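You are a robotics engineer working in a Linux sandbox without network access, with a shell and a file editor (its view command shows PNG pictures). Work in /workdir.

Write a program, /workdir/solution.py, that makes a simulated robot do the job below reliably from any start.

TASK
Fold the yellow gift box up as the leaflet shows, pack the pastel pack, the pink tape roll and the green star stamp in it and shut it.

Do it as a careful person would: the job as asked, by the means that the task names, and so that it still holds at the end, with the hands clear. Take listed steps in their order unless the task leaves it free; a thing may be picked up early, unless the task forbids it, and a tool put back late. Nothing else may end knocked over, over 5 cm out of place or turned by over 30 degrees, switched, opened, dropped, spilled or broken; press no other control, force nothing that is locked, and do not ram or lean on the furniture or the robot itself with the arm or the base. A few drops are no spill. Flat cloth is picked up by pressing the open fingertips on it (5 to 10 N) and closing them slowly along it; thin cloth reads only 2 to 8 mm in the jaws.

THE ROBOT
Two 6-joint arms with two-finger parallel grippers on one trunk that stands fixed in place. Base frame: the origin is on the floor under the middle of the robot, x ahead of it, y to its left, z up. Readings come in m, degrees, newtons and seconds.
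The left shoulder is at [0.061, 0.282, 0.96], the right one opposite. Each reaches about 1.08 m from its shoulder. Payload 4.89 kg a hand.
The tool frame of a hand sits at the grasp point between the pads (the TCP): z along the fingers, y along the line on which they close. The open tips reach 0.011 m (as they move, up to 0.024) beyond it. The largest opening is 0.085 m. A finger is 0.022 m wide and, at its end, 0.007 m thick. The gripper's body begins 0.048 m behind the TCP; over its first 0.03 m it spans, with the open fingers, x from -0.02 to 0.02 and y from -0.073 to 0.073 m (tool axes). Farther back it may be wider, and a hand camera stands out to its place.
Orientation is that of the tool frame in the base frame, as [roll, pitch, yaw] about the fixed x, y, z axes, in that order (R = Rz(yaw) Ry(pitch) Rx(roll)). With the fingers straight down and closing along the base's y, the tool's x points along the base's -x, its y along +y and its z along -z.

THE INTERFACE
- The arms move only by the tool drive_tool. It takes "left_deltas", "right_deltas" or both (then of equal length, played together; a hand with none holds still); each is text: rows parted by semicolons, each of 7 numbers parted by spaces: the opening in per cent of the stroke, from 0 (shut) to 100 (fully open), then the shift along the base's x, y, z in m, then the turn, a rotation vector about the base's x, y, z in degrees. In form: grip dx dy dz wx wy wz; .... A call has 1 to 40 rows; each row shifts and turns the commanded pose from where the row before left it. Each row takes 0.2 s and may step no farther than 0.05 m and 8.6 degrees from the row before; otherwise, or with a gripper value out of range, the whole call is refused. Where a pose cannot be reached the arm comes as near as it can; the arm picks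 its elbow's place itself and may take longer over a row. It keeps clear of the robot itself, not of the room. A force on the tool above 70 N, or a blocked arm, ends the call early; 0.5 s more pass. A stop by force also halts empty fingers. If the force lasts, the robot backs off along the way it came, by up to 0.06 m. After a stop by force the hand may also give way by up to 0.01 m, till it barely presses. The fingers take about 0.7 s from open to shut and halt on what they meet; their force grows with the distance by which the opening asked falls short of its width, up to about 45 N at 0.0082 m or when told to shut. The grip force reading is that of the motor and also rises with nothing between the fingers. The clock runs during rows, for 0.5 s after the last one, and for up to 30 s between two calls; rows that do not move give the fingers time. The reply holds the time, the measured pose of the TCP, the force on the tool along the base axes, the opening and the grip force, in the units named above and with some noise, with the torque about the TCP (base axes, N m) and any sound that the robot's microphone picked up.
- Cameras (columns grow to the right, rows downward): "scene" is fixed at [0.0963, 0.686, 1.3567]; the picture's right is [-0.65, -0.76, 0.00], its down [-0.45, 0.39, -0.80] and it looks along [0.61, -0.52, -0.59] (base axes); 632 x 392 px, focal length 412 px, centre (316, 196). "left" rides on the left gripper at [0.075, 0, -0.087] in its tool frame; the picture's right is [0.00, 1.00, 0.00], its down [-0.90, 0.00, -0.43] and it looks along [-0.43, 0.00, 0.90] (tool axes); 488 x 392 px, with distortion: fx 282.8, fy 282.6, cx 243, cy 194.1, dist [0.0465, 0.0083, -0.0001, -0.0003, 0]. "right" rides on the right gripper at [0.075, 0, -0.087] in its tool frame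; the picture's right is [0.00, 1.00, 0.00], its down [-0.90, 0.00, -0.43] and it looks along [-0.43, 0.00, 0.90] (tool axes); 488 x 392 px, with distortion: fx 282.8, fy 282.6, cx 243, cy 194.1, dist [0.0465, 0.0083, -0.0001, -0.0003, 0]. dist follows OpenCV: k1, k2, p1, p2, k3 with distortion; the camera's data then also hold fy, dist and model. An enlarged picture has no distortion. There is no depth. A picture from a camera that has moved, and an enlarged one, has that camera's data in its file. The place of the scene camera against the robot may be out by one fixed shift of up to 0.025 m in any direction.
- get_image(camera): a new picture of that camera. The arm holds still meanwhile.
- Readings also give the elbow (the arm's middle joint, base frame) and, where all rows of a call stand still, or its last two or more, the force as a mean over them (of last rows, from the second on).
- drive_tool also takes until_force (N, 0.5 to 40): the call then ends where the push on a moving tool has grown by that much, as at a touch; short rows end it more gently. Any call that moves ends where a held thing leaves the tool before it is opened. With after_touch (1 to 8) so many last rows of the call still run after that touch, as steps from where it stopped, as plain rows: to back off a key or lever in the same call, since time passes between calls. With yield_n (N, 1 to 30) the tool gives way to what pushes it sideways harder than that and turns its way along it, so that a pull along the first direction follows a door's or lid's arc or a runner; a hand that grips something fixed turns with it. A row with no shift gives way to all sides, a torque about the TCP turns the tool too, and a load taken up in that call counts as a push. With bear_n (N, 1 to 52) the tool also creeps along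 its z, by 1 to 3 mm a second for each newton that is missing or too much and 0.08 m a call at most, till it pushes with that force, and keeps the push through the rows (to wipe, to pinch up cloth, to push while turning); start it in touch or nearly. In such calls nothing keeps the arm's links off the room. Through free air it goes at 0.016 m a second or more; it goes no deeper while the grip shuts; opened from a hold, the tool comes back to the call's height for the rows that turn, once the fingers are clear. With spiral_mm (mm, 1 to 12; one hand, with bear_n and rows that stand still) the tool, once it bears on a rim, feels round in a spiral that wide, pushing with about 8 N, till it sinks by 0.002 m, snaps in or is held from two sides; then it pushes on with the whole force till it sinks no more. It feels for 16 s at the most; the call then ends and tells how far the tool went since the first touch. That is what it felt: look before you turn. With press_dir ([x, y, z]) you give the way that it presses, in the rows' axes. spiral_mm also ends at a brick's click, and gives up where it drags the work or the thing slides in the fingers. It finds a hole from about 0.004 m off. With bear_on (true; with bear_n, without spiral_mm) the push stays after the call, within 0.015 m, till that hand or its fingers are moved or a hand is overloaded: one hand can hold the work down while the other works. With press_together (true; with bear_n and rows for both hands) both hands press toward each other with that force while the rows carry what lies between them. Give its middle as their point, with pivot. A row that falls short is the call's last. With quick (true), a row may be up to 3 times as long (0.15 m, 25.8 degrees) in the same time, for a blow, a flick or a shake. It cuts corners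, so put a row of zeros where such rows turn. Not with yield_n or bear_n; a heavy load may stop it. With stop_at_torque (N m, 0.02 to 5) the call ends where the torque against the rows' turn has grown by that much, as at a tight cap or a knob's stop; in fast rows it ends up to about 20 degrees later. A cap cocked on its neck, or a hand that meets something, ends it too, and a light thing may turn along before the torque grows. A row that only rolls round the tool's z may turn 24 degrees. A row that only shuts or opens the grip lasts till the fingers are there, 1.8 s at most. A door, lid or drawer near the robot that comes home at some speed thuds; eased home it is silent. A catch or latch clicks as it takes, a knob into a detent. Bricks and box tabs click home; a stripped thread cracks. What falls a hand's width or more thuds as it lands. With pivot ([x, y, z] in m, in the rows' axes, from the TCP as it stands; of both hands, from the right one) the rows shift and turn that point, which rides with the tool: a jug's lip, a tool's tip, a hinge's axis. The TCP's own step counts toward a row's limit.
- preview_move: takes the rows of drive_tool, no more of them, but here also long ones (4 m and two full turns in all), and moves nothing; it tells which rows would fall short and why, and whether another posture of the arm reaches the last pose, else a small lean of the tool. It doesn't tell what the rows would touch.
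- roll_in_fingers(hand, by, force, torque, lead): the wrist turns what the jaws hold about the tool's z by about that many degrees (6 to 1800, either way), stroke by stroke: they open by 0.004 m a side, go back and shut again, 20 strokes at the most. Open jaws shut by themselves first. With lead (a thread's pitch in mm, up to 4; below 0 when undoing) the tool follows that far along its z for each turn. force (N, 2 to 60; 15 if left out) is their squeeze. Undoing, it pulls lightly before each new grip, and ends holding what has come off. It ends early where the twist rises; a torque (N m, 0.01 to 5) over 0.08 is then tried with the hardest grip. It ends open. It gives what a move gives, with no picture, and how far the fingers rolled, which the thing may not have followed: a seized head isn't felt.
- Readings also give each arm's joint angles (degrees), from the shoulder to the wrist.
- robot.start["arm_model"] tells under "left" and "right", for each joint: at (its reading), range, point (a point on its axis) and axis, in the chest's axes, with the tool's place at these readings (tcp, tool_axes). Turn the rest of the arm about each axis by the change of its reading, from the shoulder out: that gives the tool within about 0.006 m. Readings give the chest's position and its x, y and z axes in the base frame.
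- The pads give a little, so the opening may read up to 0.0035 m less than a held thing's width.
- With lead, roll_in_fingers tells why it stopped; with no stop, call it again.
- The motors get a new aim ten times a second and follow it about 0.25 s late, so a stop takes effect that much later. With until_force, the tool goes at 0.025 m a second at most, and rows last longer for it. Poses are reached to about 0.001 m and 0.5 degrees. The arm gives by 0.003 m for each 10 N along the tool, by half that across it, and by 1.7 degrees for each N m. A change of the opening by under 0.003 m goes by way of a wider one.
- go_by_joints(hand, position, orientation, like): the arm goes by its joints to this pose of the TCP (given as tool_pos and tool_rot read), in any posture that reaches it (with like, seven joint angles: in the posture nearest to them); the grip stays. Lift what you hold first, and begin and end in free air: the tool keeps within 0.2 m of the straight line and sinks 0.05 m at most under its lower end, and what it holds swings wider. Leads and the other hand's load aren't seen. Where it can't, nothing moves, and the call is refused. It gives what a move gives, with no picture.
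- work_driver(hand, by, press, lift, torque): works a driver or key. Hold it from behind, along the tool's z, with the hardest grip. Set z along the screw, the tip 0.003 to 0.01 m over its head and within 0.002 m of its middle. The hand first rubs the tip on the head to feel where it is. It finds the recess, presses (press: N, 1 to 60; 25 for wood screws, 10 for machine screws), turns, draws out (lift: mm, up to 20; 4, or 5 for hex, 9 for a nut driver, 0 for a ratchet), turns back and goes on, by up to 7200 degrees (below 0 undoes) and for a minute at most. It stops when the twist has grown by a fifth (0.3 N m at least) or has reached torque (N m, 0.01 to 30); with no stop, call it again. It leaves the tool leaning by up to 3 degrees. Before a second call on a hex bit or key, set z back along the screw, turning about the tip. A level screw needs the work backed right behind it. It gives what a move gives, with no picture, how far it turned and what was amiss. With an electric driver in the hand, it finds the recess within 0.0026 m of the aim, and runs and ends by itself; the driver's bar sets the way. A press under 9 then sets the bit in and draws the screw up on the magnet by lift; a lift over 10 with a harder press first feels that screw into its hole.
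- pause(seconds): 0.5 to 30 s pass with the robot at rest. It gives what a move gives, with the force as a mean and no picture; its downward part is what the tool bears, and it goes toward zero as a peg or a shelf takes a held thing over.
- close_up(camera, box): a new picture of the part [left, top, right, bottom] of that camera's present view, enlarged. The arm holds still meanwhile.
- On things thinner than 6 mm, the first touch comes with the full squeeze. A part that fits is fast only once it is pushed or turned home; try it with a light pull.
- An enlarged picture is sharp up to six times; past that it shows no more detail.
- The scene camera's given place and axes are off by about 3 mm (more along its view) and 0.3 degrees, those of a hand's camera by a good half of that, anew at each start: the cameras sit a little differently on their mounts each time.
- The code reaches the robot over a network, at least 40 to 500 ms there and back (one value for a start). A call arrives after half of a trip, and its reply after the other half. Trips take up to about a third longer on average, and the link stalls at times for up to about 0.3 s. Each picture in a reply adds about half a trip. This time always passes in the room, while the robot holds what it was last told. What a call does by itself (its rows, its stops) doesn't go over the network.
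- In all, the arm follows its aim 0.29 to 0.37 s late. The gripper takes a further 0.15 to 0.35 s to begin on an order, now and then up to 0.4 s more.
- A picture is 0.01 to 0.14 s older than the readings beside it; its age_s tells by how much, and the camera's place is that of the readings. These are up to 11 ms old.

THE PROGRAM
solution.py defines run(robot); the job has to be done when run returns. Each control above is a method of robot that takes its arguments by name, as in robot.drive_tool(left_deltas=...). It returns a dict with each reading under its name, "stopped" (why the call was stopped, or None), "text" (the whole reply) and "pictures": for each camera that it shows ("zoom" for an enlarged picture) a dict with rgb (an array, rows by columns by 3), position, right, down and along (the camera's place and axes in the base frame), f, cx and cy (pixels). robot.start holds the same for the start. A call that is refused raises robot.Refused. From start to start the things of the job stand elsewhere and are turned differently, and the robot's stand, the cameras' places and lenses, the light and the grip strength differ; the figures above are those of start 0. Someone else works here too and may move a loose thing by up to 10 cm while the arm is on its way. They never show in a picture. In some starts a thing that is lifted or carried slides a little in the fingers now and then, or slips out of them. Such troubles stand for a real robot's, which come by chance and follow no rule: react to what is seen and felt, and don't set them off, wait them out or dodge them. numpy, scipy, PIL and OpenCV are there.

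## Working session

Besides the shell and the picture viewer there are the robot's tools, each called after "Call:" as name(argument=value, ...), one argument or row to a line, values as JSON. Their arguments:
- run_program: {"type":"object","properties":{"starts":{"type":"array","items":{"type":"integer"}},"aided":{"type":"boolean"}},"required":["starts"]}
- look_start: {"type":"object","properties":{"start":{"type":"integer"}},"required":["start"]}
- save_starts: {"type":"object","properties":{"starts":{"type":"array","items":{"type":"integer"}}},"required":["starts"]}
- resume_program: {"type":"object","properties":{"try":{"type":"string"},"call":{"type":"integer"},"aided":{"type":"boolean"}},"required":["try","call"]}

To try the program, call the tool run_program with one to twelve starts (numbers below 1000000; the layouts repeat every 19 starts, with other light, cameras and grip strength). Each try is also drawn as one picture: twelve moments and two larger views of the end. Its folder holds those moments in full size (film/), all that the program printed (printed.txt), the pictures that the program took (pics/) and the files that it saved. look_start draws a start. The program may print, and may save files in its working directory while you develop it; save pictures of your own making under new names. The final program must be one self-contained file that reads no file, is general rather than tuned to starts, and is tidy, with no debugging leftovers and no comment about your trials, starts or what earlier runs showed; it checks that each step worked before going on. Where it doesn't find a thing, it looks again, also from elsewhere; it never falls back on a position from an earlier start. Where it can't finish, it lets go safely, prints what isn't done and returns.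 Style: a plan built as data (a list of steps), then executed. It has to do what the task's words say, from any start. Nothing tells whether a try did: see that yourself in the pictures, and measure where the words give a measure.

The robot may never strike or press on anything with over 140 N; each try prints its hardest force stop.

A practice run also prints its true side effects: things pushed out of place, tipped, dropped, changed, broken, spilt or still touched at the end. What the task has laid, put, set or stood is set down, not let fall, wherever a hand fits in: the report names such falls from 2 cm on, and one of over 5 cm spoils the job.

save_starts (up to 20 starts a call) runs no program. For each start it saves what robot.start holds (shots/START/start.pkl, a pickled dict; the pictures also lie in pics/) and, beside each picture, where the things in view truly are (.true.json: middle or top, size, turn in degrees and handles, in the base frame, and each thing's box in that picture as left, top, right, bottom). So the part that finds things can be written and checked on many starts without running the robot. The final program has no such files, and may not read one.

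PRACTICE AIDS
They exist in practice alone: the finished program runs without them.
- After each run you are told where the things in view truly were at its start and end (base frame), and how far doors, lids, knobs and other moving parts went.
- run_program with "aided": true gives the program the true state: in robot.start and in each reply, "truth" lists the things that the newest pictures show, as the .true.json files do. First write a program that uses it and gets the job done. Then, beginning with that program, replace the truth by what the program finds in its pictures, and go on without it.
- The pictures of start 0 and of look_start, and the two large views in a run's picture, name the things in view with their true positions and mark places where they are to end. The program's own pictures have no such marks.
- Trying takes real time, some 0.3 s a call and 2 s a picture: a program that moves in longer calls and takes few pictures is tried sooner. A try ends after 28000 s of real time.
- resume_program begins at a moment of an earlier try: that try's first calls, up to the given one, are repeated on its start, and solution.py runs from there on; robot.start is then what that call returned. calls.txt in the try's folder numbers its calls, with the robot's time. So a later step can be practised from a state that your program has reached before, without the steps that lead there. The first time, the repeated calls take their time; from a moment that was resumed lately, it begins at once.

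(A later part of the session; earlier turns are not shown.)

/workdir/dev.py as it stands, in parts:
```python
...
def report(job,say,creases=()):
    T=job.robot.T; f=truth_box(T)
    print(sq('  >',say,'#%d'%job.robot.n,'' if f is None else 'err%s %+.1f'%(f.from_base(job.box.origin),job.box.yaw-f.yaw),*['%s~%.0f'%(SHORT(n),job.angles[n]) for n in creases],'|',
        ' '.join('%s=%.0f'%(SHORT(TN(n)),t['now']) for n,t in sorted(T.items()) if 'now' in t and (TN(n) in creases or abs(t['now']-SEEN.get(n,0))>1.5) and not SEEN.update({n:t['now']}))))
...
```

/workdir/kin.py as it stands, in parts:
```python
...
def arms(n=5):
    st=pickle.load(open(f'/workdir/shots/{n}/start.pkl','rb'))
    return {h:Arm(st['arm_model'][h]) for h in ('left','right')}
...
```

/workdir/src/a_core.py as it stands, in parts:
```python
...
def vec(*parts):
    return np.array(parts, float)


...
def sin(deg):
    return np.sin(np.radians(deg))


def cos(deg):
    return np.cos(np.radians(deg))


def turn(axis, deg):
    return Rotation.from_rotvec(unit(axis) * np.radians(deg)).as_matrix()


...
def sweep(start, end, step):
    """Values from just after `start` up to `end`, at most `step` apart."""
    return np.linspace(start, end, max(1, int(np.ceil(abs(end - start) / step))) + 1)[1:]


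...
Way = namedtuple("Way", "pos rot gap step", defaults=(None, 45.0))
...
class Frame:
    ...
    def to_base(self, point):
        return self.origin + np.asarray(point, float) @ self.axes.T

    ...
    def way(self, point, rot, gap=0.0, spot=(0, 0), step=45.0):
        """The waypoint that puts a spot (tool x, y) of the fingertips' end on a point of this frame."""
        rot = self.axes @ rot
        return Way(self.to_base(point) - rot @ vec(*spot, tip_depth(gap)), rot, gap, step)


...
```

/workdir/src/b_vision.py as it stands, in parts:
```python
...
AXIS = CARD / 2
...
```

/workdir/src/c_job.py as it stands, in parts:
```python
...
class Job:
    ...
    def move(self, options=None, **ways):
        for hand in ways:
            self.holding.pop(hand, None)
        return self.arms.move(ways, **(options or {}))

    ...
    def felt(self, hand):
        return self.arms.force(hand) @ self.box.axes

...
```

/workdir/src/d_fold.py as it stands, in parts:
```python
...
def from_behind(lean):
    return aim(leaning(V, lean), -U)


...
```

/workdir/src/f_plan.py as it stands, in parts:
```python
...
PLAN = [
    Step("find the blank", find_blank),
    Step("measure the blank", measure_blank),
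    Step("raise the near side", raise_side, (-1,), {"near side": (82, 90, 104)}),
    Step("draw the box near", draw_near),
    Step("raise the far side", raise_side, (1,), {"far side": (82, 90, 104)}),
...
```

```bash
cd /workdir && cat src/b_vision.py src/e_pack.py
```

```text
# ---------------------------------------------------------------- the blank

CARD = 2.7
AXIS = CARD / 2

# A panel turns about the line through `hinge` that is square to `out`; its outline is that of the flat blank.
Panel = namedtuple("Panel", "parent hinge out outline")


def blank_panels():
    def band(start, end, half_start, half_end):
        return [(-half_start, start), (half_start, start), (half_end, end), (-half_end, end)]

    panels = {"base": Panel(None, (0, 0), V, band(-96.5, 96.5, 101.5, 101.5)),
              "front wall": Panel("base", (0, -96.5), -V, band(-96.5, -147.5, 102, 102)),
              "wall top": Panel("front wall", (0, -147.5), -V, band(-147.5, -154.5, 100, 100)),
              "inner wall": Panel("wall top", (0, -154.5), -V, band(-154.5, -204.3, 98.5, 96)),
              "back wall": Panel("base", (0, 96.5), V, band(96.5, 147.5, 102, 102)),
              "lid": Panel("back wall", (0, 147.5), V, band(147.5, 330.2, 97, 97)),
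              "tuck flap": Panel("lid", (0, 330.2), V, band(330.2, 373, 92, 81))}
    ear = np.array([(105, 93.5), (150, 93.5), (150, 132), (141, 152), (105, 152)])
    wing = np.array([(97, 152), (116, 164), (131, 182), (139.5, 201), (139.5, 307), (97, 323)])
    for name, side in (("near", -1), ("far", 1)):
        panels[name + " side"] = Panel("base", (101.5 * side, 0), U * side,
                                       [(u * side, v) for v, u in band(101.5, 152, 93.5, 93.5)])
        panels[name + " wing"] = Panel("lid", (97 * side, 0), U * side, wing * (side, 1))
        for which, end in (("front", -1), ("back", 1)):
            panels[f"{name} {which} ear"] = Panel(name + " side", (0, 93.5 * end), V * end, ear * (side, end))
    return panels


PANELS = blank_panels()


def folded(angles):
    """The corners of both faces of each panel in the box frame, with the creases at these angles."""
    placed, corners = {None: (np.eye(3), np.zeros(3))}, {}
    for name, panel in PANELS.items():
        rot, shift = placed[panel.parent]
        hinge, fold = vec(*panel.hinge, AXIS), turn(np.cross(panel.out, UP), angles.get(name, 0))
        rot, shift = placed[name] = rot @ fold, shift + rot @ (hinge - fold @ hinge)
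        corners[name] = np.array([(u, v, z) for z in (0, CARD) for u, v in panel.outline]) @ rot.T + shift
    return corners


# ---------------------------------------------------------------- pictures

class Picture:
    """A camera's picture without its distortion. `mount` corrects the camera's place (mm) and aim (degrees)."""

    def __init__(self, data, mount=np.zeros(6)):
        self.rgb, self.f, self.centre = data["rgb"], data["f"], vec(data["cx"], data["cy"])
        if data.get("dist") is not None:
            lens = lambda fy: np.array([(self.f, 0, data["cx"]), (0, fy, data["cy"]), (0, 0, 1)])
            self.rgb = cv2.undistort(self.rgb, lens(data["fy"]), vec(*data["dist"]), None, lens(self.f))
        self.given = 1000 * vec(*data["position"]), np.column_stack([data["right"], data["down"], data["along"]])
        self.remount(mount)
        red, green, blue = cv2.GaussianBlur(self.rgb.astype(np.float32) + 1, (0, 0), 0.7).transpose(2, 0, 1)
        yellow = np.clip((0.42 - blue / green) / 0.08, -1, 1)
        yellow[(green < 0.6 * red) | (green > 1.05 * red)] = -1
        # 1 on card, -1 on anything else, 0 where the black fingers hide what is there.
        self.card = np.where(np.maximum(red, green) < np.where(yellow > 0, 30, 62), 0, yellow).astype(np.float32)

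    def remount(self, mount):
        position, axes = self.given
        self.position = position + axes @ mount[:3]
        self.axes = axes @ Rotation.from_rotvec(np.radians(mount[3:])).as_matrix()

    def project(self, points):
        seen = (points - self.position) @ self.axes
        return self.centre + self.f * seen[..., :2] / np.maximum(seen[..., 2:], 5)

    def on_level(self, pixels, z):
        """Where the rays through these pixels meet the level at height z."""
        flat = (np.asarray(pixels, float) - self.centre) / self.f
        rays = np.concatenate([flat, np.ones_like(flat[..., :1])], -1) @ self.axes.T
        return self.position + rays * (z - self.position[2]) / rays[..., 2:]

    def silhouette(self, frame, corners):
        return paint([self.project(frame.to_base(part)) for part in corners.values()], self.card.shape)


def sample(image, pixels):
    return cv2.remap(image, pixels.astype(np.float32), None, cv2.INTER_LINEAR)


def paint(shapes, size):
    """A mask of the convex hulls of some sets of pixels."""
    mask = np.zeros(size, np.uint8)
    for pixels in shapes:
        cv2.fillConvexPoly(mask, cv2.convexHull(np.round(np.clip(pixels, -9999, 9999) * 8).astype(np.int32)), 1, shift=3)
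    return mask


def search(picture, evidence, parts, near, reach, cell, yaws):
    """Where within `reach` of the frame `near` a thing of convex parts best covers the evidence in a picture.

    Gives the frame, and a score that is 1 when the evidence fills the thing's outline and ends there.
    """
    half = int(max(np.linalg.norm(part[:, :2], axis=1).max() + part[:, 2].max() for part in parts) / cell) + 8
    steps = np.arange(-half - int(reach / cell), half + int(reach / cell) + 1) * cell
    grid = np.stack(np.meshgrid(steps, steps, [0]), -1)[:, :, 0] + near.origin
    seen, eye, best = sample(evidence, picture.project(grid)), picture.position - near.origin, (near, -1)
    for yaw in yaws:
        shadows = [eye[:2] + (part - eye)[:, :2] * eye[2] / np.maximum(eye[2] - part[:, 2:], 0.2 * eye[2])
                   for part in (part @ turn(UP, yaw).T for part in parts)]
        inside = paint([shadow / cell + half for shadow in shadows], (2 * half + 1,) * 2)
        around = cv2.dilate(inside, np.ones((11, 11), np.uint8)) - inside
        pattern = (inside / inside.sum() - around / max(1, around.sum())) / 2
        _, score, _, place = cv2.minMaxLoc(cv2.matchTemplate(seen, pattern.astype(np.float32), cv2.TM_CCORR))
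        if score > best[1]:
            best = Frame(grid[place[1] + half, place[0] + half], yaw), score
    return best


def search_box(picture, angles, near):
    return search(picture, picture.card, list(folded(angles).values()), near, 300, 5, range(-45, 46, 3))[0]


Rim = namedtuple("Rim", "ends part normal pixel matched judged")


def trace_rim(picture, frame, angles, reach):
    """Points on the box's outline, each with the nearest border of the yellow within `reach` pixels."""
    corners = folded(angles)
    ends, parts, first = [], [], 0
    for panel in corners.values():
        hull = cv2.convexHull(picture.project(frame.to_base(panel)).astype(np.float32), returnPoints=False).ravel()
        for a, b in zip(hull, np.roll(hull, -1)):
            count = int(np.linalg.norm(panel[a] - panel[b]) / 6)
            ends += [(first + a, first + b)] * count
            parts += list((np.arange(count) + 0.5) / count)
        first += len(panel)
    ends, parts = np.array(ends), np.array(parts)[:, None]
    points = frame.to_base(np.vstack(list(corners.values())))
    a, b = points[ends[:, 0]], points[ends[:, 1]]
    pixels = picture.project(a + (b - a) * parts)
    along = picture.project(a + (b - a) * (parts + 0.001)) - pixels
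    normals = along[:, ::-1] * (1, -1) / (np.linalg.norm(along, axis=1, keepdims=True) + 1e-9)
    across = lambda steps: pixels[:, None] + normals[:, None] * np.asarray(steps)[:, None]
    on_rim = ~sample(picture.silhouette(frame, corners), across([2.5, 4, 6])).any(1)
    steps = np.arange(-reach - 3, reach + 4)
    profile = sample(picture.card, across(steps))
    inner, outer = profile[:, 3:-4], profile[:, 4:-3]
    border = (inner > 0) & (outer <= 0) & (profile[:, :-7] > 0.4) & (profile[:, 7:] < -0.4)
    offsets = steps[3:-4] + inner / np.maximum(inner - outer, 1e-6)
    nearest = np.where(border, abs(offsets), np.inf).argmin(1)
    offset = offsets[np.arange(len(pixels)), nearest]
    found = on_rim & border.any(1)
    judged = on_rim & sample(picture.card, across([-4, 4])).all(1)
    return Rim(ends[found], parts[found], normals[found], (pixels + normals * offset[:, None])[found],
               np.sum(found & (abs(offset) < 1.5)), np.sum(judged))


Fit = namedtuple("Fit", "frame angles mount matched share")


def fit_box(pictures, frame, angles, loose=None, mount=None, height_doubt=0.01):
    """Fit the box's outline to the yellow in pictures of one camera.

    `loose` names the creases that are fitted too, each with its doubt in degrees. Given a `mount`,
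    the camera's seat on its hand is fitted as well.
    """
    loose = loose or {}
    doubt = vec(100, 100, height_doubt, 30, *loose.values(), *([] if mount is None else [2, 2, 2, 0.2, 0.2, 0.2]))

    def state(x):
        if mount is not None:
            for picture in pictures:
                picture.remount(mount + x[-6:])
        return (Frame(frame.origin + x[:3], frame.yaw + x[3]),
                {**angles, **{name: angles.get(name, 0) + change for name, change in zip(loose, x[4:])}})

    def misses(x):
        trial, trial_angles = state(x)
        points, found = trial.to_base(np.vstack(list(folded(trial_angles).values()))), []
        for picture, rim in zip(pictures, rims):
            a, b = points[rim.ends[:, 0]], points[rim.ends[:, 1]]
            found.append(np.sum((picture.project(a + (b - a) * rim.part) - rim.pixel) * rim.normal, 1))
        return np.concatenate(found)

    x = np.zeros(len(doubt))
    for reach in (24, 16, 10, 6, 4, 3, 3):
        rims = [trace_rim(picture, *state(x), reach) for picture in pictures]
        miss = misses(x)
        slope = np.column_stack([(misses(x + 0.01 * step) - miss) / 0.01 for step in np.eye(len(x))])
        change = np.zeros(len(x))
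        for _ in range(6):
            weight = 1 / (1 + ((miss + slope @ change) / (reach / 4)) ** 2) / (reach / 2) ** 2
            change = -np.linalg.solve(slope.T * weight @ slope + np.diag(doubt ** -2.0),
                                      slope.T @ (weight * miss) + x / doubt ** 2)
        x = x + change
    matched = sum(rim.matched for rim in rims)
    return Fit(*state(x), None if mount is None else mount + x[-6:], matched,
               matched / max(1, sum(rim.judged for rim in rims)))


def read_crease(picture, frame, angles, name):
    """The angle of a crease that explains the yellow best; of those that do so alike, the nearest to the expected."""
    def merit(angle):
        covered = picture.silhouette(frame, folded({**angles, name: angle}))
        return np.sum(picture.card * covered) - 4 * abs(angle - angles[name])

    return max(angles[name] + np.arange(-120, 41, 2), key=merit)


# ---------------------------------------------------------------- the things to pack

# `shows` tells how much of a thing's outline each colour fills at the least; the first one gives it away.
Thing = namedtuple("Thing", "name size round bevel shows")
PACK = Thing("pastel pack", (90, 50, 16), False, 0, {"white or blue": 0.45, "green or blue": 0.06})
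TAPE = Thing("pink tape roll", (44, 44, 16), True, 0, {"pink": 0.35})
STAMP = Thing("green star stamp", (40, 30, 18), False, 2.5, {"green": 0.15})
THINGS = (PACK, TAPE, STAMP)

# How a thing lies: its frame has u along its length, and `size` is its length, width and height as it lies.
Sighting = namedtuple("Sighting", "frame size score")


def colours(picture):
    """Masks of the things' colours, judged against the wood of the table, and of all that is not wood or card."""
    red, green, blue = cv2.GaussianBlur(picture.rgb.astype(np.float32) + 1, (0, 0), 0.7).transpose(2, 0, 1)
    bluish, greenish = blue / green, green / red
    wood = (abs(greenish - 0.78) < 0.14) & (abs(bluish - 0.6) < 0.12) & (green > 50)
    bluish = bluish / (np.median(bluish[wood]) if wood.mean() > 0.03 else 0.62)
    greenish = greenish / (np.median(greenish[wood]) if wood.mean() > 0.03 else 0.78)
    navy = (blue > 1.25 * red) & (blue > 20)
    lit = (np.maximum(red, green) > 58) | navy | (green > 1.3 * red) & (green > 25)
    masks = {"white or blue": (bluish > 1.22) & (greenish > 1.03),
             "pink": (bluish > 1.4) & (greenish > 0.55) & (greenish < 0.97),
             "green": (bluish < 1.25) & (greenish > 1.35),
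             "green or blue": (greenish > 1.4) | navy,
             "any": (bluish > 1.22) | (greenish > 1.25) | (greenish < 0.78)}
    return {name: (mask & lit).astype(np.uint8) for name, mask in masks.items()}, lit


def resting_shapes(thing):
    """Size and corners of a thing for each way in which it can lie, the flat way first."""
    length, width, height = thing.size
    if thing.round:
        ring = np.array([(length / 2 * cos(a), length / 2 * sin(a), z) for a in range(0, 360, 20) for z in (0, height)])
        return [(thing.size, ring), ((length, height, length), ring[:, (0, 2, 1)] + (0, -height / 2, length / 2))]
    cube = np.array([(x, y, z) for x in (-0.5, 0.5) for y in (-0.5, 0.5) for z in (-0.5, 0.5)])
    return [(size, np.vstack([cube * (size - 2 * thing.bevel * cut) for cut in 1 - np.eye(3)]) + UP * size[2] / 2)
            for size in (thing.size, (length, height, width), (width, height, length))]


def sight(picture, thing, level):
    """The best sighting of a thing that rests at about this level, or None."""
    masks, lit = colours(picture)
    own = masks[next(iter(thing.shows))]
    blobs = [cv2.convexHull(contour)[:, 0] for contour in cv2.findContours(
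        cv2.morphologyEx(own, cv2.MORPH_CLOSE, np.ones((5, 5), np.uint8)), cv2.RETR_EXTERNAL, cv2.CHAIN_APPROX_SIMPLE)[0]]
    best = None
    for blob in blobs:
        outline = picture.on_level(blob, level + thing.size[2] / 2)
        area = cv2.contourArea(outline[:, :2].astype(np.float32)) / (thing.size[0] * thing.size[1])
        middle = (outline.min(0) + outline.max(0)) / 2
        if len(blob) < 4 or not 0.15 < area < 3 or not 0 < (middle - picture.position) @ picture.axes[:, 2] < 1200:
            continue
        filled = paint([blob], own.shape) | (own if thing.round else masks["any"])
        evidence = np.where(filled, 1, np.where(lit, -1, 0)).astype(np.float32)
        for rank, (size, corners) in enumerate(resting_shapes(thing)):
            yaws = [0] if thing.round and not rank else range(-90, 90, 5)
            frame, score = search(picture, evidence, [corners], Frame((*middle[:2], level), 0), 24, 1.2, yaws)
            score -= 0.05 * bool(rank)
            inside = paint([picture.project(frame.to_base(corners))], own.shape) > 0
            if score > (best.score if best else 0.62) and all(masks[colour][inside].mean() > share for colour, share in thing.shows.items()):
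                best = Sighting(frame, size, score)
    return best


# ---------------------------------------------------------------- packing

WALL_HEIGHT = 54
TRAY_FLOOR = 6
REACH = 915  # of upright fingers from the shoulder; each degree that the wrist leans homeward adds about 3.3 mm

# Places of the right fingertips (x, y, height over the table) from which its camera sees the things.
SURVEY = [(700, -200, 260), (760, -20, 220), (760, -380, 220), (560, -120, 220)]

Grasp = namedtuple("Grasp", "point rot lean width gap")


def clearance(points, frame, size):
    """How far points stay outside a block that stands on a frame's origin."""
    beyond = abs(frame.from_base(points) - UP * size[2] / 2) - vec(*size) / 2
    return np.min(np.linalg.norm(np.maximum(beyond, 0), axis=1) + np.minimum(beyond.max(1), 0))


def hand_points(way):
    """Points on the outside of the open fingers and their links."""
    tip = tip_depth(way.gap)
    return way.pos + np.array([(x * half, y * (way.gap / 2 + thick), tip - back) for x in (-1, 0, 1) for y in (-1, 1)
                               for half, thick, back in ((11, 0, 0), (11, 7, 0), (11, 13, 10), (11, 13, 22), (15, 20, 36),
                                                         (19, 30, 50))]) @ way.rot.T


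def in_box(job, point):
    return np.all(abs(job.box.from_base(point)[:2]) < (101, 96))


def obstacles(job, thing):
    """The blocks that the hand has to keep off when it takes a thing."""
    blocks = [(seen.frame, seen.size) for other, seen in job.things.items() if other != thing.name]
    part = lambda u, v, size: (Frame(job.box.to_base((u, v, 0)), job.box.yaw), (*size, WALL_HEIGHT))
    if in_box(job, job.things[thing.name].frame.origin):
        return blocks + [part(150 * side, 0, (100, 300)) for side in (-1, 1)] + [part(0, -138, (300, 100))] + [
            part(93 * side, 142, (100, 100)) for side in (-1, 1)]
    return blocks + [part(0, 0, (206, 196))]


def choose_grasp(job, thing):
    """The way to take a thing that leaves the fingers most room and is within reach."""
    seen = job.things[thing.name]
    home = (SHOULDERS["right"] - seen.frame.origin) * (1, 1, 0)
    length, width, height = seen.size
    if thing.round and height < width:
        choices = [(yaw, width) for yaw in range(0, 360, 15)]
    else:
        choices = [(0, width), (180, width)] + [(yaw, length) for yaw in (90, 270) if length < 60 and not thing.round]
    graded = []
    for yaw, across in choices:
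        toward = turn(UP, seen.frame.yaw + yaw) @ U
        facing, short = toward @ unit(home), np.linalg.norm(home) - REACH
        lean = np.clip(short / (3.3 * max(facing, 0.01)), 22, 35) if facing > 0.3 else 22
        for spare in (18, 10):
            grasp = Grasp(seen.frame.origin, aim(leaning(toward, lean), toward), lean, across, across + spare)
            points = hand_points(grasp_way(grasp, grasp.point, grasp.gap))
            room = min(clearance(points, *block) for block in obstacles(job, thing))
            graded.append((min(room, 6) + 3 * facing + spare / 4 - across / 20 - 50 * (facing < -0.5)
                           - max(0, short - 3.3 * lean * facing) / 3, grasp))
    return max(graded, key=lambda choice: choice[0])[1]


def grasp_way(grasp, point, gap, rot=None, step=45):
    """The waypoint with the pads' middles beside a thing on `point`, and their lower corners at its level."""
    rot = grasp.rot if rot is None else rot
    return Way(point + UP * PAD_HALF_WIDTH * sin(grasp.lean) - rot[:, 2] * tip_depth(gap)
               + rot[:, 2] * (1, 1, 0) * 5, rot, gap, step)


def see_things(job, wanted):
    """Note the things that the right camera sees now; tells whether the wanted one is among them."""
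    picture, found = job.picture("right"), False
    for thing in THINGS:
        seen = sight(picture, thing, job.box.origin[2] + TRAY_FLOOR - 1)
        if seen and in_box(job, seen.frame.origin):
            seen = sight(picture, thing, job.box.origin[2] + CARD)
        if seen:
            job.things[thing.name] = seen
            found = found or thing is wanted
    return found


def find_thing(job, thing):
    level = job.box.origin[2]
    places = [Way(vec(x, y, level + z + 24), UPRIGHT, 0) for x, y, z in SURVEY]
    places += [job.box.way(point, aim(-UP, camera_side)) for point, camera_side in (((-20, -60, 170), -V), ((-40, 20, 170), -U))]
    if thing.name in job.things:
        near = job.things[thing.name].frame.origin
        places.sort(key=lambda place: np.linalg.norm((place.pos - near)[:2]))
    for place in places:
        job.move(right=[job.rise("right"), place])
        if see_things(job, thing):
            return
    raise Trouble(f"the {thing.name} is not to be seen")


def pick(job, thing):
    """Take a thing, with the fingers feeling for what it lies on."""
    for _ in range(4):
        grasp = choose_grasp(job, thing)
        job.move(right=[job.rise("right"), grasp_way(grasp, grasp.point + UP * 90 - grasp.rot[:, 2] * (30, 30, 0), STROKE)])
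        if not see_things(job, thing):
            find_thing(job, thing)
        elif np.linalg.norm(job.things[thing.name].frame.origin - grasp.point) < 25:
            break
    grasp, height = choose_grasp(job, thing), job.things[thing.name].size[2]
    at = lambda z, gap, step=45: grasp_way(grasp, grasp.point + UP * z, gap, step=step)
    job.move(right=[at(75, grasp.gap)] * 2 + [at(max(height + 8, 60 * in_box(job, grasp.point)), grasp.gap, 25)])
    touched = job.move({"until_force": 4}, right=[at(-10, grasp.gap, 5)])
    floor = (job.arms.pose("right")[0] - at(0, grasp.gap).pos)[2]
    require(touched and floor < 8, f"the fingers did not get down beside the {thing.name}")
    job.move(right=[at(floor + 1.5, grasp.width)._replace(gap=None)] * 2)
    job.move(right=[job.arms.shifted("right", gap=0)])
    require(abs(job.arms.opening("right") - grasp.width) < 7, f"the fingers missed the {thing.name}")
    return grasp


def set_down(job, grasp, point, rot):
    """Lower what the right hand holds till it rests, and let go; tells how far above `point` that was."""
    goal = grasp_way(grasp, point, grasp.width, rot, 5)._replace(gap=0)
    for force in (4, 14):  # The harder push levels a thing that has tipped in the fingers.
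        job.move({"until_force": force}, right=[goal._replace(pos=goal.pos - UP * 8)])
        above = (job.arms.pose("right")[0] - goal.pos)[2]
        if above < 6:
            break
    job.move(right=[job.arms.shifted("right", gap=grasp.width + 11)] * 2)
    job.move(right=[job.rise("right", 80)._replace(step=20)])
    return above


def is_packed(job, thing):
    """Whether the thing was last seen on the box's floor, clear of where the wings and the tuck flap come down."""
    seen = job.things[thing.name]
    corners = job.box.from_base(seen.frame.to_base(dict(resting_shapes(thing))[seen.size]))
    return np.all(corners.min(0)[:2] > (-88, -80)) and np.all(corners.max(0) < (88, 88, 48))


def pack(job, thing, spot):
    """Carry a thing over the front wall and set it down on a spot of the box's floor."""
    job.go_to_view("left", (-40, 330, 260), -U)
    find_thing(job, thing)
    grasp = pick(job, thing)
    rot, floor = job.box.axes @ aim(leaning(-U, grasp.lean), -U), job.box.to_base((*spot, CARD))
    level = job.box.origin[2]
    at = lambda point, z, rot: grasp_way(grasp, vec(*point[:2], level + z), grasp.width, rot, 25)._replace(gap=0)
    route = [at(grasp.point, WALL_HEIGHT + 14, None), at(floor, WALL_HEIGHT + 14, rot)]
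    if not in_box(job, grasp.point):
        before = job.box.to_base((-20, -200, 0))
        route = [at(grasp.point, 40, None), at(before, 40, rot), at(before, WALL_HEIGHT + 14, rot), route[1]]
    lost = job.move({"carrying": True}, right=route)
    require(not lost and job.arms.opening("right") > grasp.width - 10, f"the {thing.name} slipped out of the fingers")
    set_down(job, grasp, floor, rot)
    job.things[thing.name] = Sighting(Frame(floor, job.box.yaw), job.things[thing.name].size, 0)
    find_thing(job, thing)
    require(is_packed(job, thing), f"the {thing.name} does not lie well in the box")
```

```bash
cd /workdir && cat b.py dev.py last.sh; ls bak bak/033 runs | tail -60
```

```text
"""b.py first-last [run_no] [extra.py] [once] -> solution.py (dev);  b.py final -> clean solution.py"""
import sys,glob,json,py_compile
src=''.join(open(f).read() for f in sorted(glob.glob('src/*.py')))
if sys.argv[1]!='final':
    src+=open('dev.py').read(); a,b=map(int,sys.argv[1].split('-')); st,n0=None,0
    for x in sys.argv[2:]:
        if x.endswith('.py'): src+='\n'+open(x).read()
        elif x!='once':
            d=glob.glob('runs/%03d_*%s'%(int(x.split(':')[0]),'start'+x.split(':')[1] if ':' in x else ''))[0]; st=json.load(open(d+'/states.json'))[str(a)]; n0=st['n']; print('resume',d[5:],n0)
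    src+=f'\ndef run(robot): devrun(robot,{a},{b},{st},{n0},{"once" not in sys.argv})\n'
open('solution.py','w').write(src); py_compile.compile('solution.py',doraise=True)


import time, json, pickle, base64
np.set_printoptions(precision=1, suppress=True, linewidth=170)
def sq(*a): return ' '.join(' '.join(str(x) for x in a).split()).replace('[ ','[').replace(' ]',']').replace('. ',' ').replace('.]',']')
class Spy:
    def __init__(s, robot): s.r=robot; s.start=robot.start; s.Refused=robot.Refused; s.job=None; s.n=0; s.t0=time.time(); s.T={}; s.log=[]; s.t=0
    def __getattr__(s, name):
        def call(**kw):
            r=getattr(s.r,name)(**kw); s.n+=1; s.t=r.get('t',s.t)
            if name=='get_image':
                s.T={t['name']:t for t in r.get('truth') or []}; j=s.job
                s.log.append(dict(n=s.n,cam=kw['camera'],T=s.T,angles=dict(j.angles),box=j.box and [*j.box.origin,j.box.yaw],mount=list(j.mounts.get(kw['camera'],np.zeros(6))),step=s.step))
                json.dump(s.log,open('looks.json','w'),default=float)
            if name=='drive_tool' and s.job.box is not None:
                big=any(np.linalg.norm(r[h+'_contact_force'])>2.5 for h in HANDS if h+'_deltas' in kw)
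                a=s.job.arms; a.reading=r; b=s.job.box; out=' #%d t%.0f'%(s.n,r['t'])
                for h in HANDS:
                    if h+'_deltas' in kw or np.linalg.norm(a.force(h))>60:
                        out+=' %s%s F%s w%.1f'%(h[0],b.from_base(a.tip(h)),np.round(a.force(h)@b.axes),a.opening(h))
                extra=[l[:200] if 'as much as was asked' not in l else 'TOUCH' for l in r['text'].split('\n') if not l.startswith(('left_','right_','t:','chest','left joints','right joints'))]
                if big or extra or (a.opening('left')>a.command['left'].gap+1.5 and 'left_deltas' in kw) or (a.opening('right')>a.command['right'].gap+1.5 and 'right_deltas' in kw): print(sq(out,*extra))
            return r
        return call
SEEN={}
TN=lambda n:n[16:].replace('left','near').replace('right','far').replace('lid wing','wing').replace('lid front flap','tuck flap')
SHORT=lambda n:''.join(w[0] for w in n.split())+('g' if 'wing' in n else '')
def truth_box(T):
    b=T.get('yellow gift box')
    if not b: return None
    c=np.array(b['centre'])*1e3; yaw=b['yaw']
    ax=[np.array(t['pivot'])*1e3 for n,t in T.items() if n.endswith('box back wall') or n.endswith('box front wall')]
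    if len(ax)==2:
        d=ax[0]-ax[1]; y2=(np.degrees(np.arctan2(-d[0],d[1]))+90)%180-90; yaw=np.clip(y2,yaw-.5,yaw+.5)
    return Frame((c[0],c[1],740),yaw)
def report(job,say,creases=()):
    T=job.robot.T; f=truth_box(T)
    print(sq('  >',say,'#%d'%job.robot.n,'' if f is None else 'err%s %+.1f'%(f.from_base(job.box.origin),job.box.yaw-f.yaw),*['%s~%.0f'%(SHORT(n),job.angles[n]) for n in creases],'|',
        ' '.join('%s=%.0f'%(SHORT(TN(n)),t['now']) for n,t in sorted(T.items()) if 'now' in t and (TN(n) in creases or abs(t['now']-SEEN.get(n,0))>1.5) and not SEEN.update({n:t['now']}))))
def instrument():
    global fit_box,see_things
    _look,_cal,_fit,_see=Job.look,Job.calibrate,fit_box,see_things; F=[]
    def fit(*a,**k): F.append(_fit(*a,**k)); return F[-1]
    def look(job,hand='left',creases=()):
        F.clear(); b=job.box
        try: _look(job,hand,creases)
        finally: report(job,'look %s moved%.1f '%(hand[0],apart(b,job.box))+' '.join('%d/%.2f'%(f.matched,f.share) for f in F),creases)
    def cal(job): _cal(job); report(job,'cal %s %s %.2f'%(job.mounts['left'][:3],np.round(job.mounts['left'][3:],2).tolist(),F[-1].share))
    def see(job,w):
        old=dict(job.things); r=_see(job,w); T=job.robot.T; out=[]
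        for n,s in job.things.items():
            if s is not old.get(n):
                t=T.get(n); out.append('%s %.2f%s'%(n.split()[-1],s.score,'' if s.size in [t.size for t in THINGS] else ' SIDE')+(sq('',np.round(s.frame.origin[:2]-np.array(t['centre'][:2])*1e3),'%+.0f'%((s.frame.yaw-t['yaw'])%180-90)*('tape' not in n)) if t else sq('',np.round(s.frame.origin[:2]))))
        print('  > see #%d'%job.robot.n,r,'; '.join(out)); return r
    Job.look,Job.calibrate,fit_box,see_things=look,cal,fit,see
def drystubs(robot):
    global require,see_things
    T={t['name']:t for t in robot.start['truth']}
    class Big:
        def __matmul__(s,o): return 99
        def __getitem__(s,o): return 99
    def look(job,hand='left',creases=()): job.go_to_view(hand,*VIEWS[hand][0])
    def cal(job):
        for v in VIEWS['left']: job.go_to_view('left',*v)
        job.box=truth_box(T)
    def see(job,w):
        for t in THINGS:
            if t.name not in job.things and t.name in T: job.things[t.name]=Sighting(Frame((*(np.array(T[t.name]['centre'][:2])*1e3),745),T[t.name]['yaw']+90),t.size,1)
        return True
    require=lambda *a:None; see_things=see; Job.felt=lambda *a:Big(); Job.firm=lambda *a:None; Job.look=look; Job.calibrate=cal
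    def fb(job): job.box=truth_box(T); job.move(**{h:[job.arms.shifted(h,gap=0)] for h in HANDS})
    PLAN[0]=PLAN[0]._replace(action=fb)
def state(job):
    fr=lambda v:v and [list(map(float,v.origin)),v.yaw]
    return dict(cmd={h:[np.round(c.pos,2).tolist(),np.round(rotvec(c.rot),3).tolist(),round(float(c.gap),1)] for h,c in job.arms.command.items()},
        box=fr(job.box),first=fr(job.first_place),angles={k:float(v) for k,v in job.angles.items()},mount=job.mounts['left'].tolist(),
        holding={h:[k for k,v in globals().items() if v is o and k.endswith('HOLD')][0] for h,o in job.holding.items()},things={k:[fr(s.frame),s.size] for k,s in job.things.items()})
def devrun(robot,first,last,st=None,n0=0,retry=True):
    dry=getattr(robot,'is_dry',0) is True
    if dry: drystubs(robot); spy=robot; robot.n=0
    else: spy=Spy(robot); spy.n=n0; instrument()
    job=Job(spy); spy.job=job
    if st:
        for h,(p,r,g) in st['cmd'].items(): job.arms.command[h]=Way(np.array(p),Rotation.from_rotvec(np.radians(r)).as_matrix(),g)
        job.box=Frame(*st['box']); job.first_place=st['first'] and Frame(*st['first']); job.angles=st['angles']; job.mounts['left']=np.array(st['mount'])
        job.holding={h:globals()[k] for h,k in st['holding'].items()}; job.things={k:Sighting(Frame(*f),tuple(s),1) for k,(f,s) in st['things'].items()}
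    S={}; sums=[]
    for i in range(first,min(last+1,len(PLAN))):
        step=PLAN[i]; spy.step=i; S[i]=dict(n=spy.n,**state(job))
        if dry: robot.stage='%d %s'%(i,step.name.replace('the ','')[:16])
        else: print('== %d %s #%d t%.0f rt%.0f'%(i,step.name,spy.n,spy.t,time.time()-spy.t0)); json.dump(S,open('states.json','w'))
        for _ in range(step.tries if retry else 1):
            try: carry_out(job,step); break
            except (Trouble,robot.Refused) as e:
                print('TROUBLE',e); sums.append('%d:%s'%(i,str(e)[:60]))
                if retry: job.let_go()
            except Exception:
                import traceback; print(traceback.format_exc()[-700:]); raise SystemExit
        else: sums.append('GAVE UP'); break
    else: S[i+1]=dict(n=spy.n,**state(job))
    if not dry: json.dump(S,open('states.json','w')); print('SUMMARY t%.0f'%spy.t,sums)
#!/bin/bash
d=$(ls -d /workdir/runs/* | tail -1); echo $d $(date +%T); cut -c1-200 $d/printed.txt | grep -E "${1:-.}"
bak:
033
pre

bak/033:
src

runs:
002_start5
003_start5
004_start5
005_start5
006_start5
007_start5
008_start5
009_start5
010_start5
011_start5
012_start5
012_start9
013_start5
014_start5
015_start5
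016_start5
017_start5
018_start5
019_start5
020_start5
021_start5
022_start5
023_start5
024_start5
025_start5
026_start5
027_start5
028_start5
029_start5
030_start5
031_start5
032_start5
033_start5
034_start0
034_start12
034_start3
034_start8
036_start0
037_start0
038_start0
```

```bash
cd /workdir && ls bak/033/src bak/pre; grep -n -A32 "def raise_back\|def back_wall\|def lid_up" -r bak/033/src | cut -c1-220 | head -70; cat runs/038_start0/printed.txt | tail -15 | cut -c1-220; cat runs/038_start0/calls.txt | tail -16 | cut -c1-200
```

```text
bak/033/src:
a_core.py
d_fold.py

bak/pre:
dev.py
src
bak/033/src/d_fold.py:230:    def back_wall(self):
bak/033/src/d_fold.py-231-        lean = lambda deg: aim(leaning(V, deg), -U)
bak/033/src/d_fold.py-232-        polar = lambda radius, angle: vec(0, 96.5 + radius * cos(angle), AXIS + radius * sin(angle))
bak/033/src/d_fold.py-233-        level = self.arms.command["right"]
bak/033/src/d_fold.py-234-        edge, tilt = self.box.to_base(vec(0, -98, 0)), turn(self.box.axes @ U, 9)
bak/033/src/d_fold.py-235-        tilted = Way(edge + tilt @ (level.pos - edge), tilt @ level.rot, 0, 3)
bak/033/src/d_fold.py-236-        self.move(left=[self.box.way((0, 410, 120), lean(55)), self.box.way((0, 410, 16), lean(55))], right=[tilted])
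bak/033/src/d_fold.py-237-        self.move(left=[self.box.way((0, 356, 16), lean(55), step=15)])
bak/033/src/d_fold.py-238-        self.move(right=[level._replace(step=3)])
bak/033/src/d_fold.py-239-        ways = [self.box.way(polar(np.interp(angle, (10, 100), (258, 240)), angle), lean(np.interp(angle, (40, 100), (55, 35))), step=30)
bak/033/src/d_fold.py-240-                for angle in sweep(4, 104, 7)]
bak/033/src/d_fold.py-241-        self.move(left=ways + ways[-1:] * 20)
bak/033/src/d_fold.py-242-        self.peek('top', 'scene')
bak/033/src/d_fold.py-243-        self.move(left=ways[:8:-1] + [self.box.way(polar(310, 68), lean(40), step=15)])
bak/033/src/d_fold.py-244-        self.peek('rest')
bak/033/src/d_fold.py-245-
bak/033/src/d_fold.py-246-    def lid_frame(self, wall, lid):
bak/033/src/d_fold.py-247-        """The lid's hinge, the direction along the lid and the normal of its inner face."""
bak/033/src/d_fold.py-248-        slope = wall + lid
bak/033/src/d_fold.py-249-        return (vec(0, 96.5 + 51 * cos(wall), AXIS + 51 * sin(wall)),
bak/033/src/d_fold.py-250-                V * cos(slope) + UP * sin(slope), UP * cos(slope) - V * sin(slope))
bak/033/src/d_fold.py-251-
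bak/033/src/d_fold.py-252-    def wing_way(self, side, angle, outward, off, gap, height=146, tilt=0.15, step=45):
bak/033/src/d_fold.py-253-        """The hand along a wing's crease, rolled by `angle`, its fingertips `outward` and `off` the rolled plane."""
bak/033/src/d_fold.py-254-        hinge, along, inward = self.lid_frame(33, 4)
bak/033/src/d_fold.py-255-        out, normal = U * side * cos(angle) + inward * sin(angle), inward * cos(angle) - U * side * sin(angle)
bak/033/src/d_fold.py-256-        point = hinge + U * side * 97 + along * height + out * (outward + tilt * (height - 146)) + normal * off
bak/033/src/d_fold.py-257-        return self.box.way(point, aim(-along - tilt * out, -side * out), gap, step=step)
bak/033/src/d_fold.py-258-
bak/033/src/d_fold.py-259-    def fold_wing(self, side):
bak/033/src/d_fold.py-260-        at = lambda *where, **how: self.wing_way(side, *where, **how)
bak/033/src/d_fold.py-261-        shut = lambda angle: at(angle, 26, 0, 3, 148)._replace(gap=0)
bak/033/src/d_fold.py-262-        self.move(left=[self.rise("left", 230), at(0, 26, 60, 85, 200), at(0, 26, 0, 85, 185)])
#93 t276 r[7.9 -83.3 17.1] F[1 0 4] w32.3
#94 t278 r[8.7 -90.3 17.8] F[-3 -15 8] w10.6
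#95 t280 r[8.8 -92 17] F[-1 -3 5] w14.3 heard: click, click
> look r moved0.0 128/0.97 128/0.96 #99 err[-3.1 -2.9 0] -1.4 fw~89 wt~88 iw~92 | fw=89 iw=92 nbe=82 nfe=90 ns=90 fbe=83 ffe=90 fs=90 wt=87
== 11 turn the box #99 t290 rt47
#100 t296 r[-0.8 -91 19.2] F[2 10 0] w9.3
#101 t297 r[-1.1 -91.2 19.2] F[1 8 2] w9.3
#103 t304 r[18.8 -201.4 19.2] F[1 2 3] w9.3
> look l moved3.9 141/0.97 141/0.97 #105 err[-1 -0.1 0] -0.2 |
== 12 raise the back wall and the lid #105 t306 rt75
#107 t313 r[-2.7 -97.2 19.8] F[-1 -0 3] w9.3
#109 t317 r[-2.4 -94.8 19.4] F[-0 -1 2] w9.3
> look l moved7.9 88/0.61 78/0.54 #114 err[-3.2 8.7 0] -0.6 bw~18 l~-4 | bw=1 l=22
TROUBLE the back wall stands at 18 degrees
SUMMARY t336 ['12:the back wall stands at 18 degrees', 'GAVE UP']
99 290.4 s get_image
100 296.1 s drive_tool
101 297.4 s drive_tool
102 301.5 s drive_tool
103 304.1 s drive_tool
104 306.0 s drive_tool
105 306.4 s get_image
106 311.5 s drive_tool
107 313.1 s drive_tool
108 315.0 s drive_tool
109 316.6 s drive_tool
110 325.1 s drive_tool
111 328.4 s drive_tool
112 331.9 s drive_tool
113 335.6 s drive_tool
114 336.0 s get_image
```

```bash
cd /workdir && cat > ex/x1.py <<'EOF'
def peek(job,say,cam='scene'):
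    job.robot.get_image(camera=cam); report(job,say)
def raise_back(job):
    polar = lambda radius, angle: vec(0, 96.5 + radius * cos(angle), AXIS + radius * sin(angle))
    level = job.arms.command["right"]
    edge, tilt = job.box.to_base(vec(0, -98, 0)), turn(job.box.axes @ U, 9)
    job.move(left=[job.box.way((0, 410, 200), from_behind(55)), job.box.way((0, 410, 16), from_behind(55))])
    job.move(right=[Way(edge + tilt @ (level.pos - edge), tilt @ level.rot, 0, 3)])
    job.move(left=[job.box.way((0, 356, 16), from_behind(55), step=15)])
    job.move(right=[level._replace(step=3)])
    peek(job,'under')
    for angle in sweep(4, 60, 7):
        job.move(left=[job.box.way(polar(np.interp(angle, (10, 100), (258, 240)), angle), from_behind(np.interp(angle, (40, 100), (55, 35))), step=30)])
        peek(job,'a%d F%s'%(angle,job.felt('left')))
PLAN[12]=PLAN[12]._replace(action=raise_back,creases={})
EOF
python3 b.py 12-12 38 ex/x1.py once
```

```text
resume 038_start0 105
```

Call:
resume_program(
  try="038_start0",
  call=105,
  aided=true,
)

```text
start 0: the program ran to its end; ended at 334 s after 21 calls; force stops 0; side effects: gift box front is still touched; gift box inner is still touched; gift box flap is still touched; picture: runs/039_start0/film.png
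truly, at the start (base frame, m): yellow gift box middle [0.778, 0.266, 0.741], turned 19.0 degrees; pastel pack middle [0.848, -0.118, 0.754], turned 93.0 degrees; yellow gift box inside top [0.778, 0.268, 0.743], turned 19.0 degrees; pink tape roll middle [0.939, -0.103, 0.754], turned 87.0 degrees; green star stamp middle [1.0, -0.145, 0.755], turned 75.0 degrees; yellow gift box left side middle [0.658, 0.225, 0.741], turned to 0.0 degrees (shut 90.0, open 0.0); yellow gift box left back ear middle [0.619, 0.34, 0.741], turned to 0.0 degrees (shut 90.0, open 0.0); yellow gift box back wall middle [0.739, 0.382, 0.741], turned to -0.0 degrees (shut 90.0, open 0.0); yellow gift box left front ear middle [0.698, 0.109, 0.741], turned to -0.0 degrees (shut 90.0, open 0.0); yellow gift box left lid wing middle [0.589, 0.458, 0.741], turned to 0.0 degrees (shut 90.0, open 0.0); yellow gift box front wall middle [0.818, 0.15, 0.741], turned to -0.0 degrees (shut 90.0, open 0.0); yellow gift box lid middle [0.701, 0.493, 0.741], turned to -0.0 degrees (shut 90.0, open 0.0); yellow gift box right side middle [0.899, 0.307, 0.741], turned to 0.0 degrees (shut 90.0, open 0.0); yellow gift box wall top middle [0.827, 0.123, 0.741], turned to -0.0 degrees (shut 90.0, open 0.0); yellow gift box right back ear middle [0.859, 0.423, 0.741], turned to 0.0 degrees (shut 90.0, open 0.0); yellow gift box inner wall middle [0.837, 0.096, 0.741], turned to 0.0 degrees (shut 90.0, open 0.0)
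truly, at the end (base frame, m): yellow gift box middle [0.716, 0.198, 0.744], turned 13.0 degrees; pastel pack middle [0.848, -0.118, 0.754], turned 93.0 degrees; yellow gift box inside top [0.716, 0.199, 0.745], turned 13.0 degrees; green star stamp middle [1.0, -0.145, 0.755], turned 75.0 degrees; yellow gift box wall top middle [0.738, 0.106, 0.793], turned to 86.4 degrees (shut 90.0, open 0.0); yellow gift box inner wall middle [0.737, 0.11, 0.768], turned to 94.2 degrees (shut 90.0, open 0.0); yellow gift box front wall middle [0.738, 0.103, 0.767], turned to 90.3 degrees (shut 90.0, open 0.0); yellow gift box lid flap middle [0.667, 0.41, 0.964], turned to 2.0 degrees (shut 90.0, open 0.0); yellow gift box left front ear middle [0.667, 0.09, 0.767], turned to 89.8 degrees (shut 90.0, open 0.0); yellow gift box left side middle [0.617, 0.174, 0.77], turned to 89.2 degrees (shut 90.0, open 0.0); yellow gift box lid middle [0.677, 0.367, 0.861], turned to 29.7 degrees (shut 90.0, open 0.0); yellow gift box right side middle [0.816, 0.22, 0.77], turned to 89.2 degrees (shut 90.0, open 0.0); yellow gift box right lid wing middle [0.791, 0.395, 0.864], turned to 0.0 degrees (shut 90.0, open 0.0); yellow gift box left lid wing middle [0.562, 0.342, 0.864], turned to -0.0 degrees (shut 90.0, open 0.0); yellow gift box left back ear middle [0.623, 0.274, 0.772], turned to 84.7 degrees (shut 90.0, open 0.0); yellow gift box right back ear middle [0.766, 0.307, 0.772], turned to 84.7 degrees (shut 90.0, open 0.0)
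truly, parts that move: yellow gift box left side turns from 90 (shut) to 0 (open) degrees: 0 at the start, 0 to 90.1 on the way, 89.2 at the end; yellow gift box left back ear turns from 90 (shut) to 0 (open) degrees: 0 at the start, 0 to 84.7 on the way, 84.7 at the end; yellow gift box back wall turns from 90 (shut) to 0 (open) degrees: -0 at the start, -0.1 to 0.5 on the way, -0 at the end; yellow gift box left front ear turns from 90 (shut) to 0 (open) degrees: -0 at the start, -0 to 90 on the way, 89.8 at the end; yellow gift box left lid wing turns from 90 (shut) to 0 (open) degrees: 0 at the start, 0 to 0 on the way, -0 at the end; yellow gift box front wall turns from 90 (shut) to 0 (open) degrees: -0 at the start, -0 to 90.5 on the way, 90.3 at the end; yellow gift box lid turns from 90 (shut) to 0 (open) degrees: -0 at the start, -1.3 to 29.8 on the way, 29.7 at the end; yellow gift box right side turns from 90 (shut) to 0 (open) degrees: 0 at the start, 0 to 90.1 on the way, 89.2 at the end
== 12 raise the back wall and the lid #105 t0 rt0
#107 t312 r[-2.8 -97.2 19.2] F[-0 0 2] w9.5
#109 t316 r[-3.4 -94.3 18.8] F[1 -1 3] w9.5
> under #110 err[-3 0.4 0] -0.3 | fw=90 iw=94 nfe=90 ns=90 l=4 ffe=90 fs=90 wt=86
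> a11 F[-0.2 0.8 -1] #112 err[-3 0.4 0] -0.3 | l=7
> a18 F[-0.5 0.5 -1.4] #114 err[-3 0.4 0] -0.3 | l=10
> a25 F[0.3 0.6 -2.1] #116 err[-3 0.4 0] -0.3 | l=13 lf=2
> a32 F[-1.2 0.5 -0.2] #118 err[-3 0.4 0] -0.3 | l=15
> a39 F[-0.9 -0.5 -0.7] #120 err[-3 0.4 0] -0.3 | l=20
> a46 F[-0 0.8 -1.4] #122 err[-2 0.1 0] -0.3 | l=24
> a53 F[0.3 0.8 0] #124 err[-2 0.1 0] -0.3 | l=28
> a60 F[1.5 1.4 -1.1] #126 err[-2 0.1 0] -0.3 | l=30
SUMMARY t333 []
```

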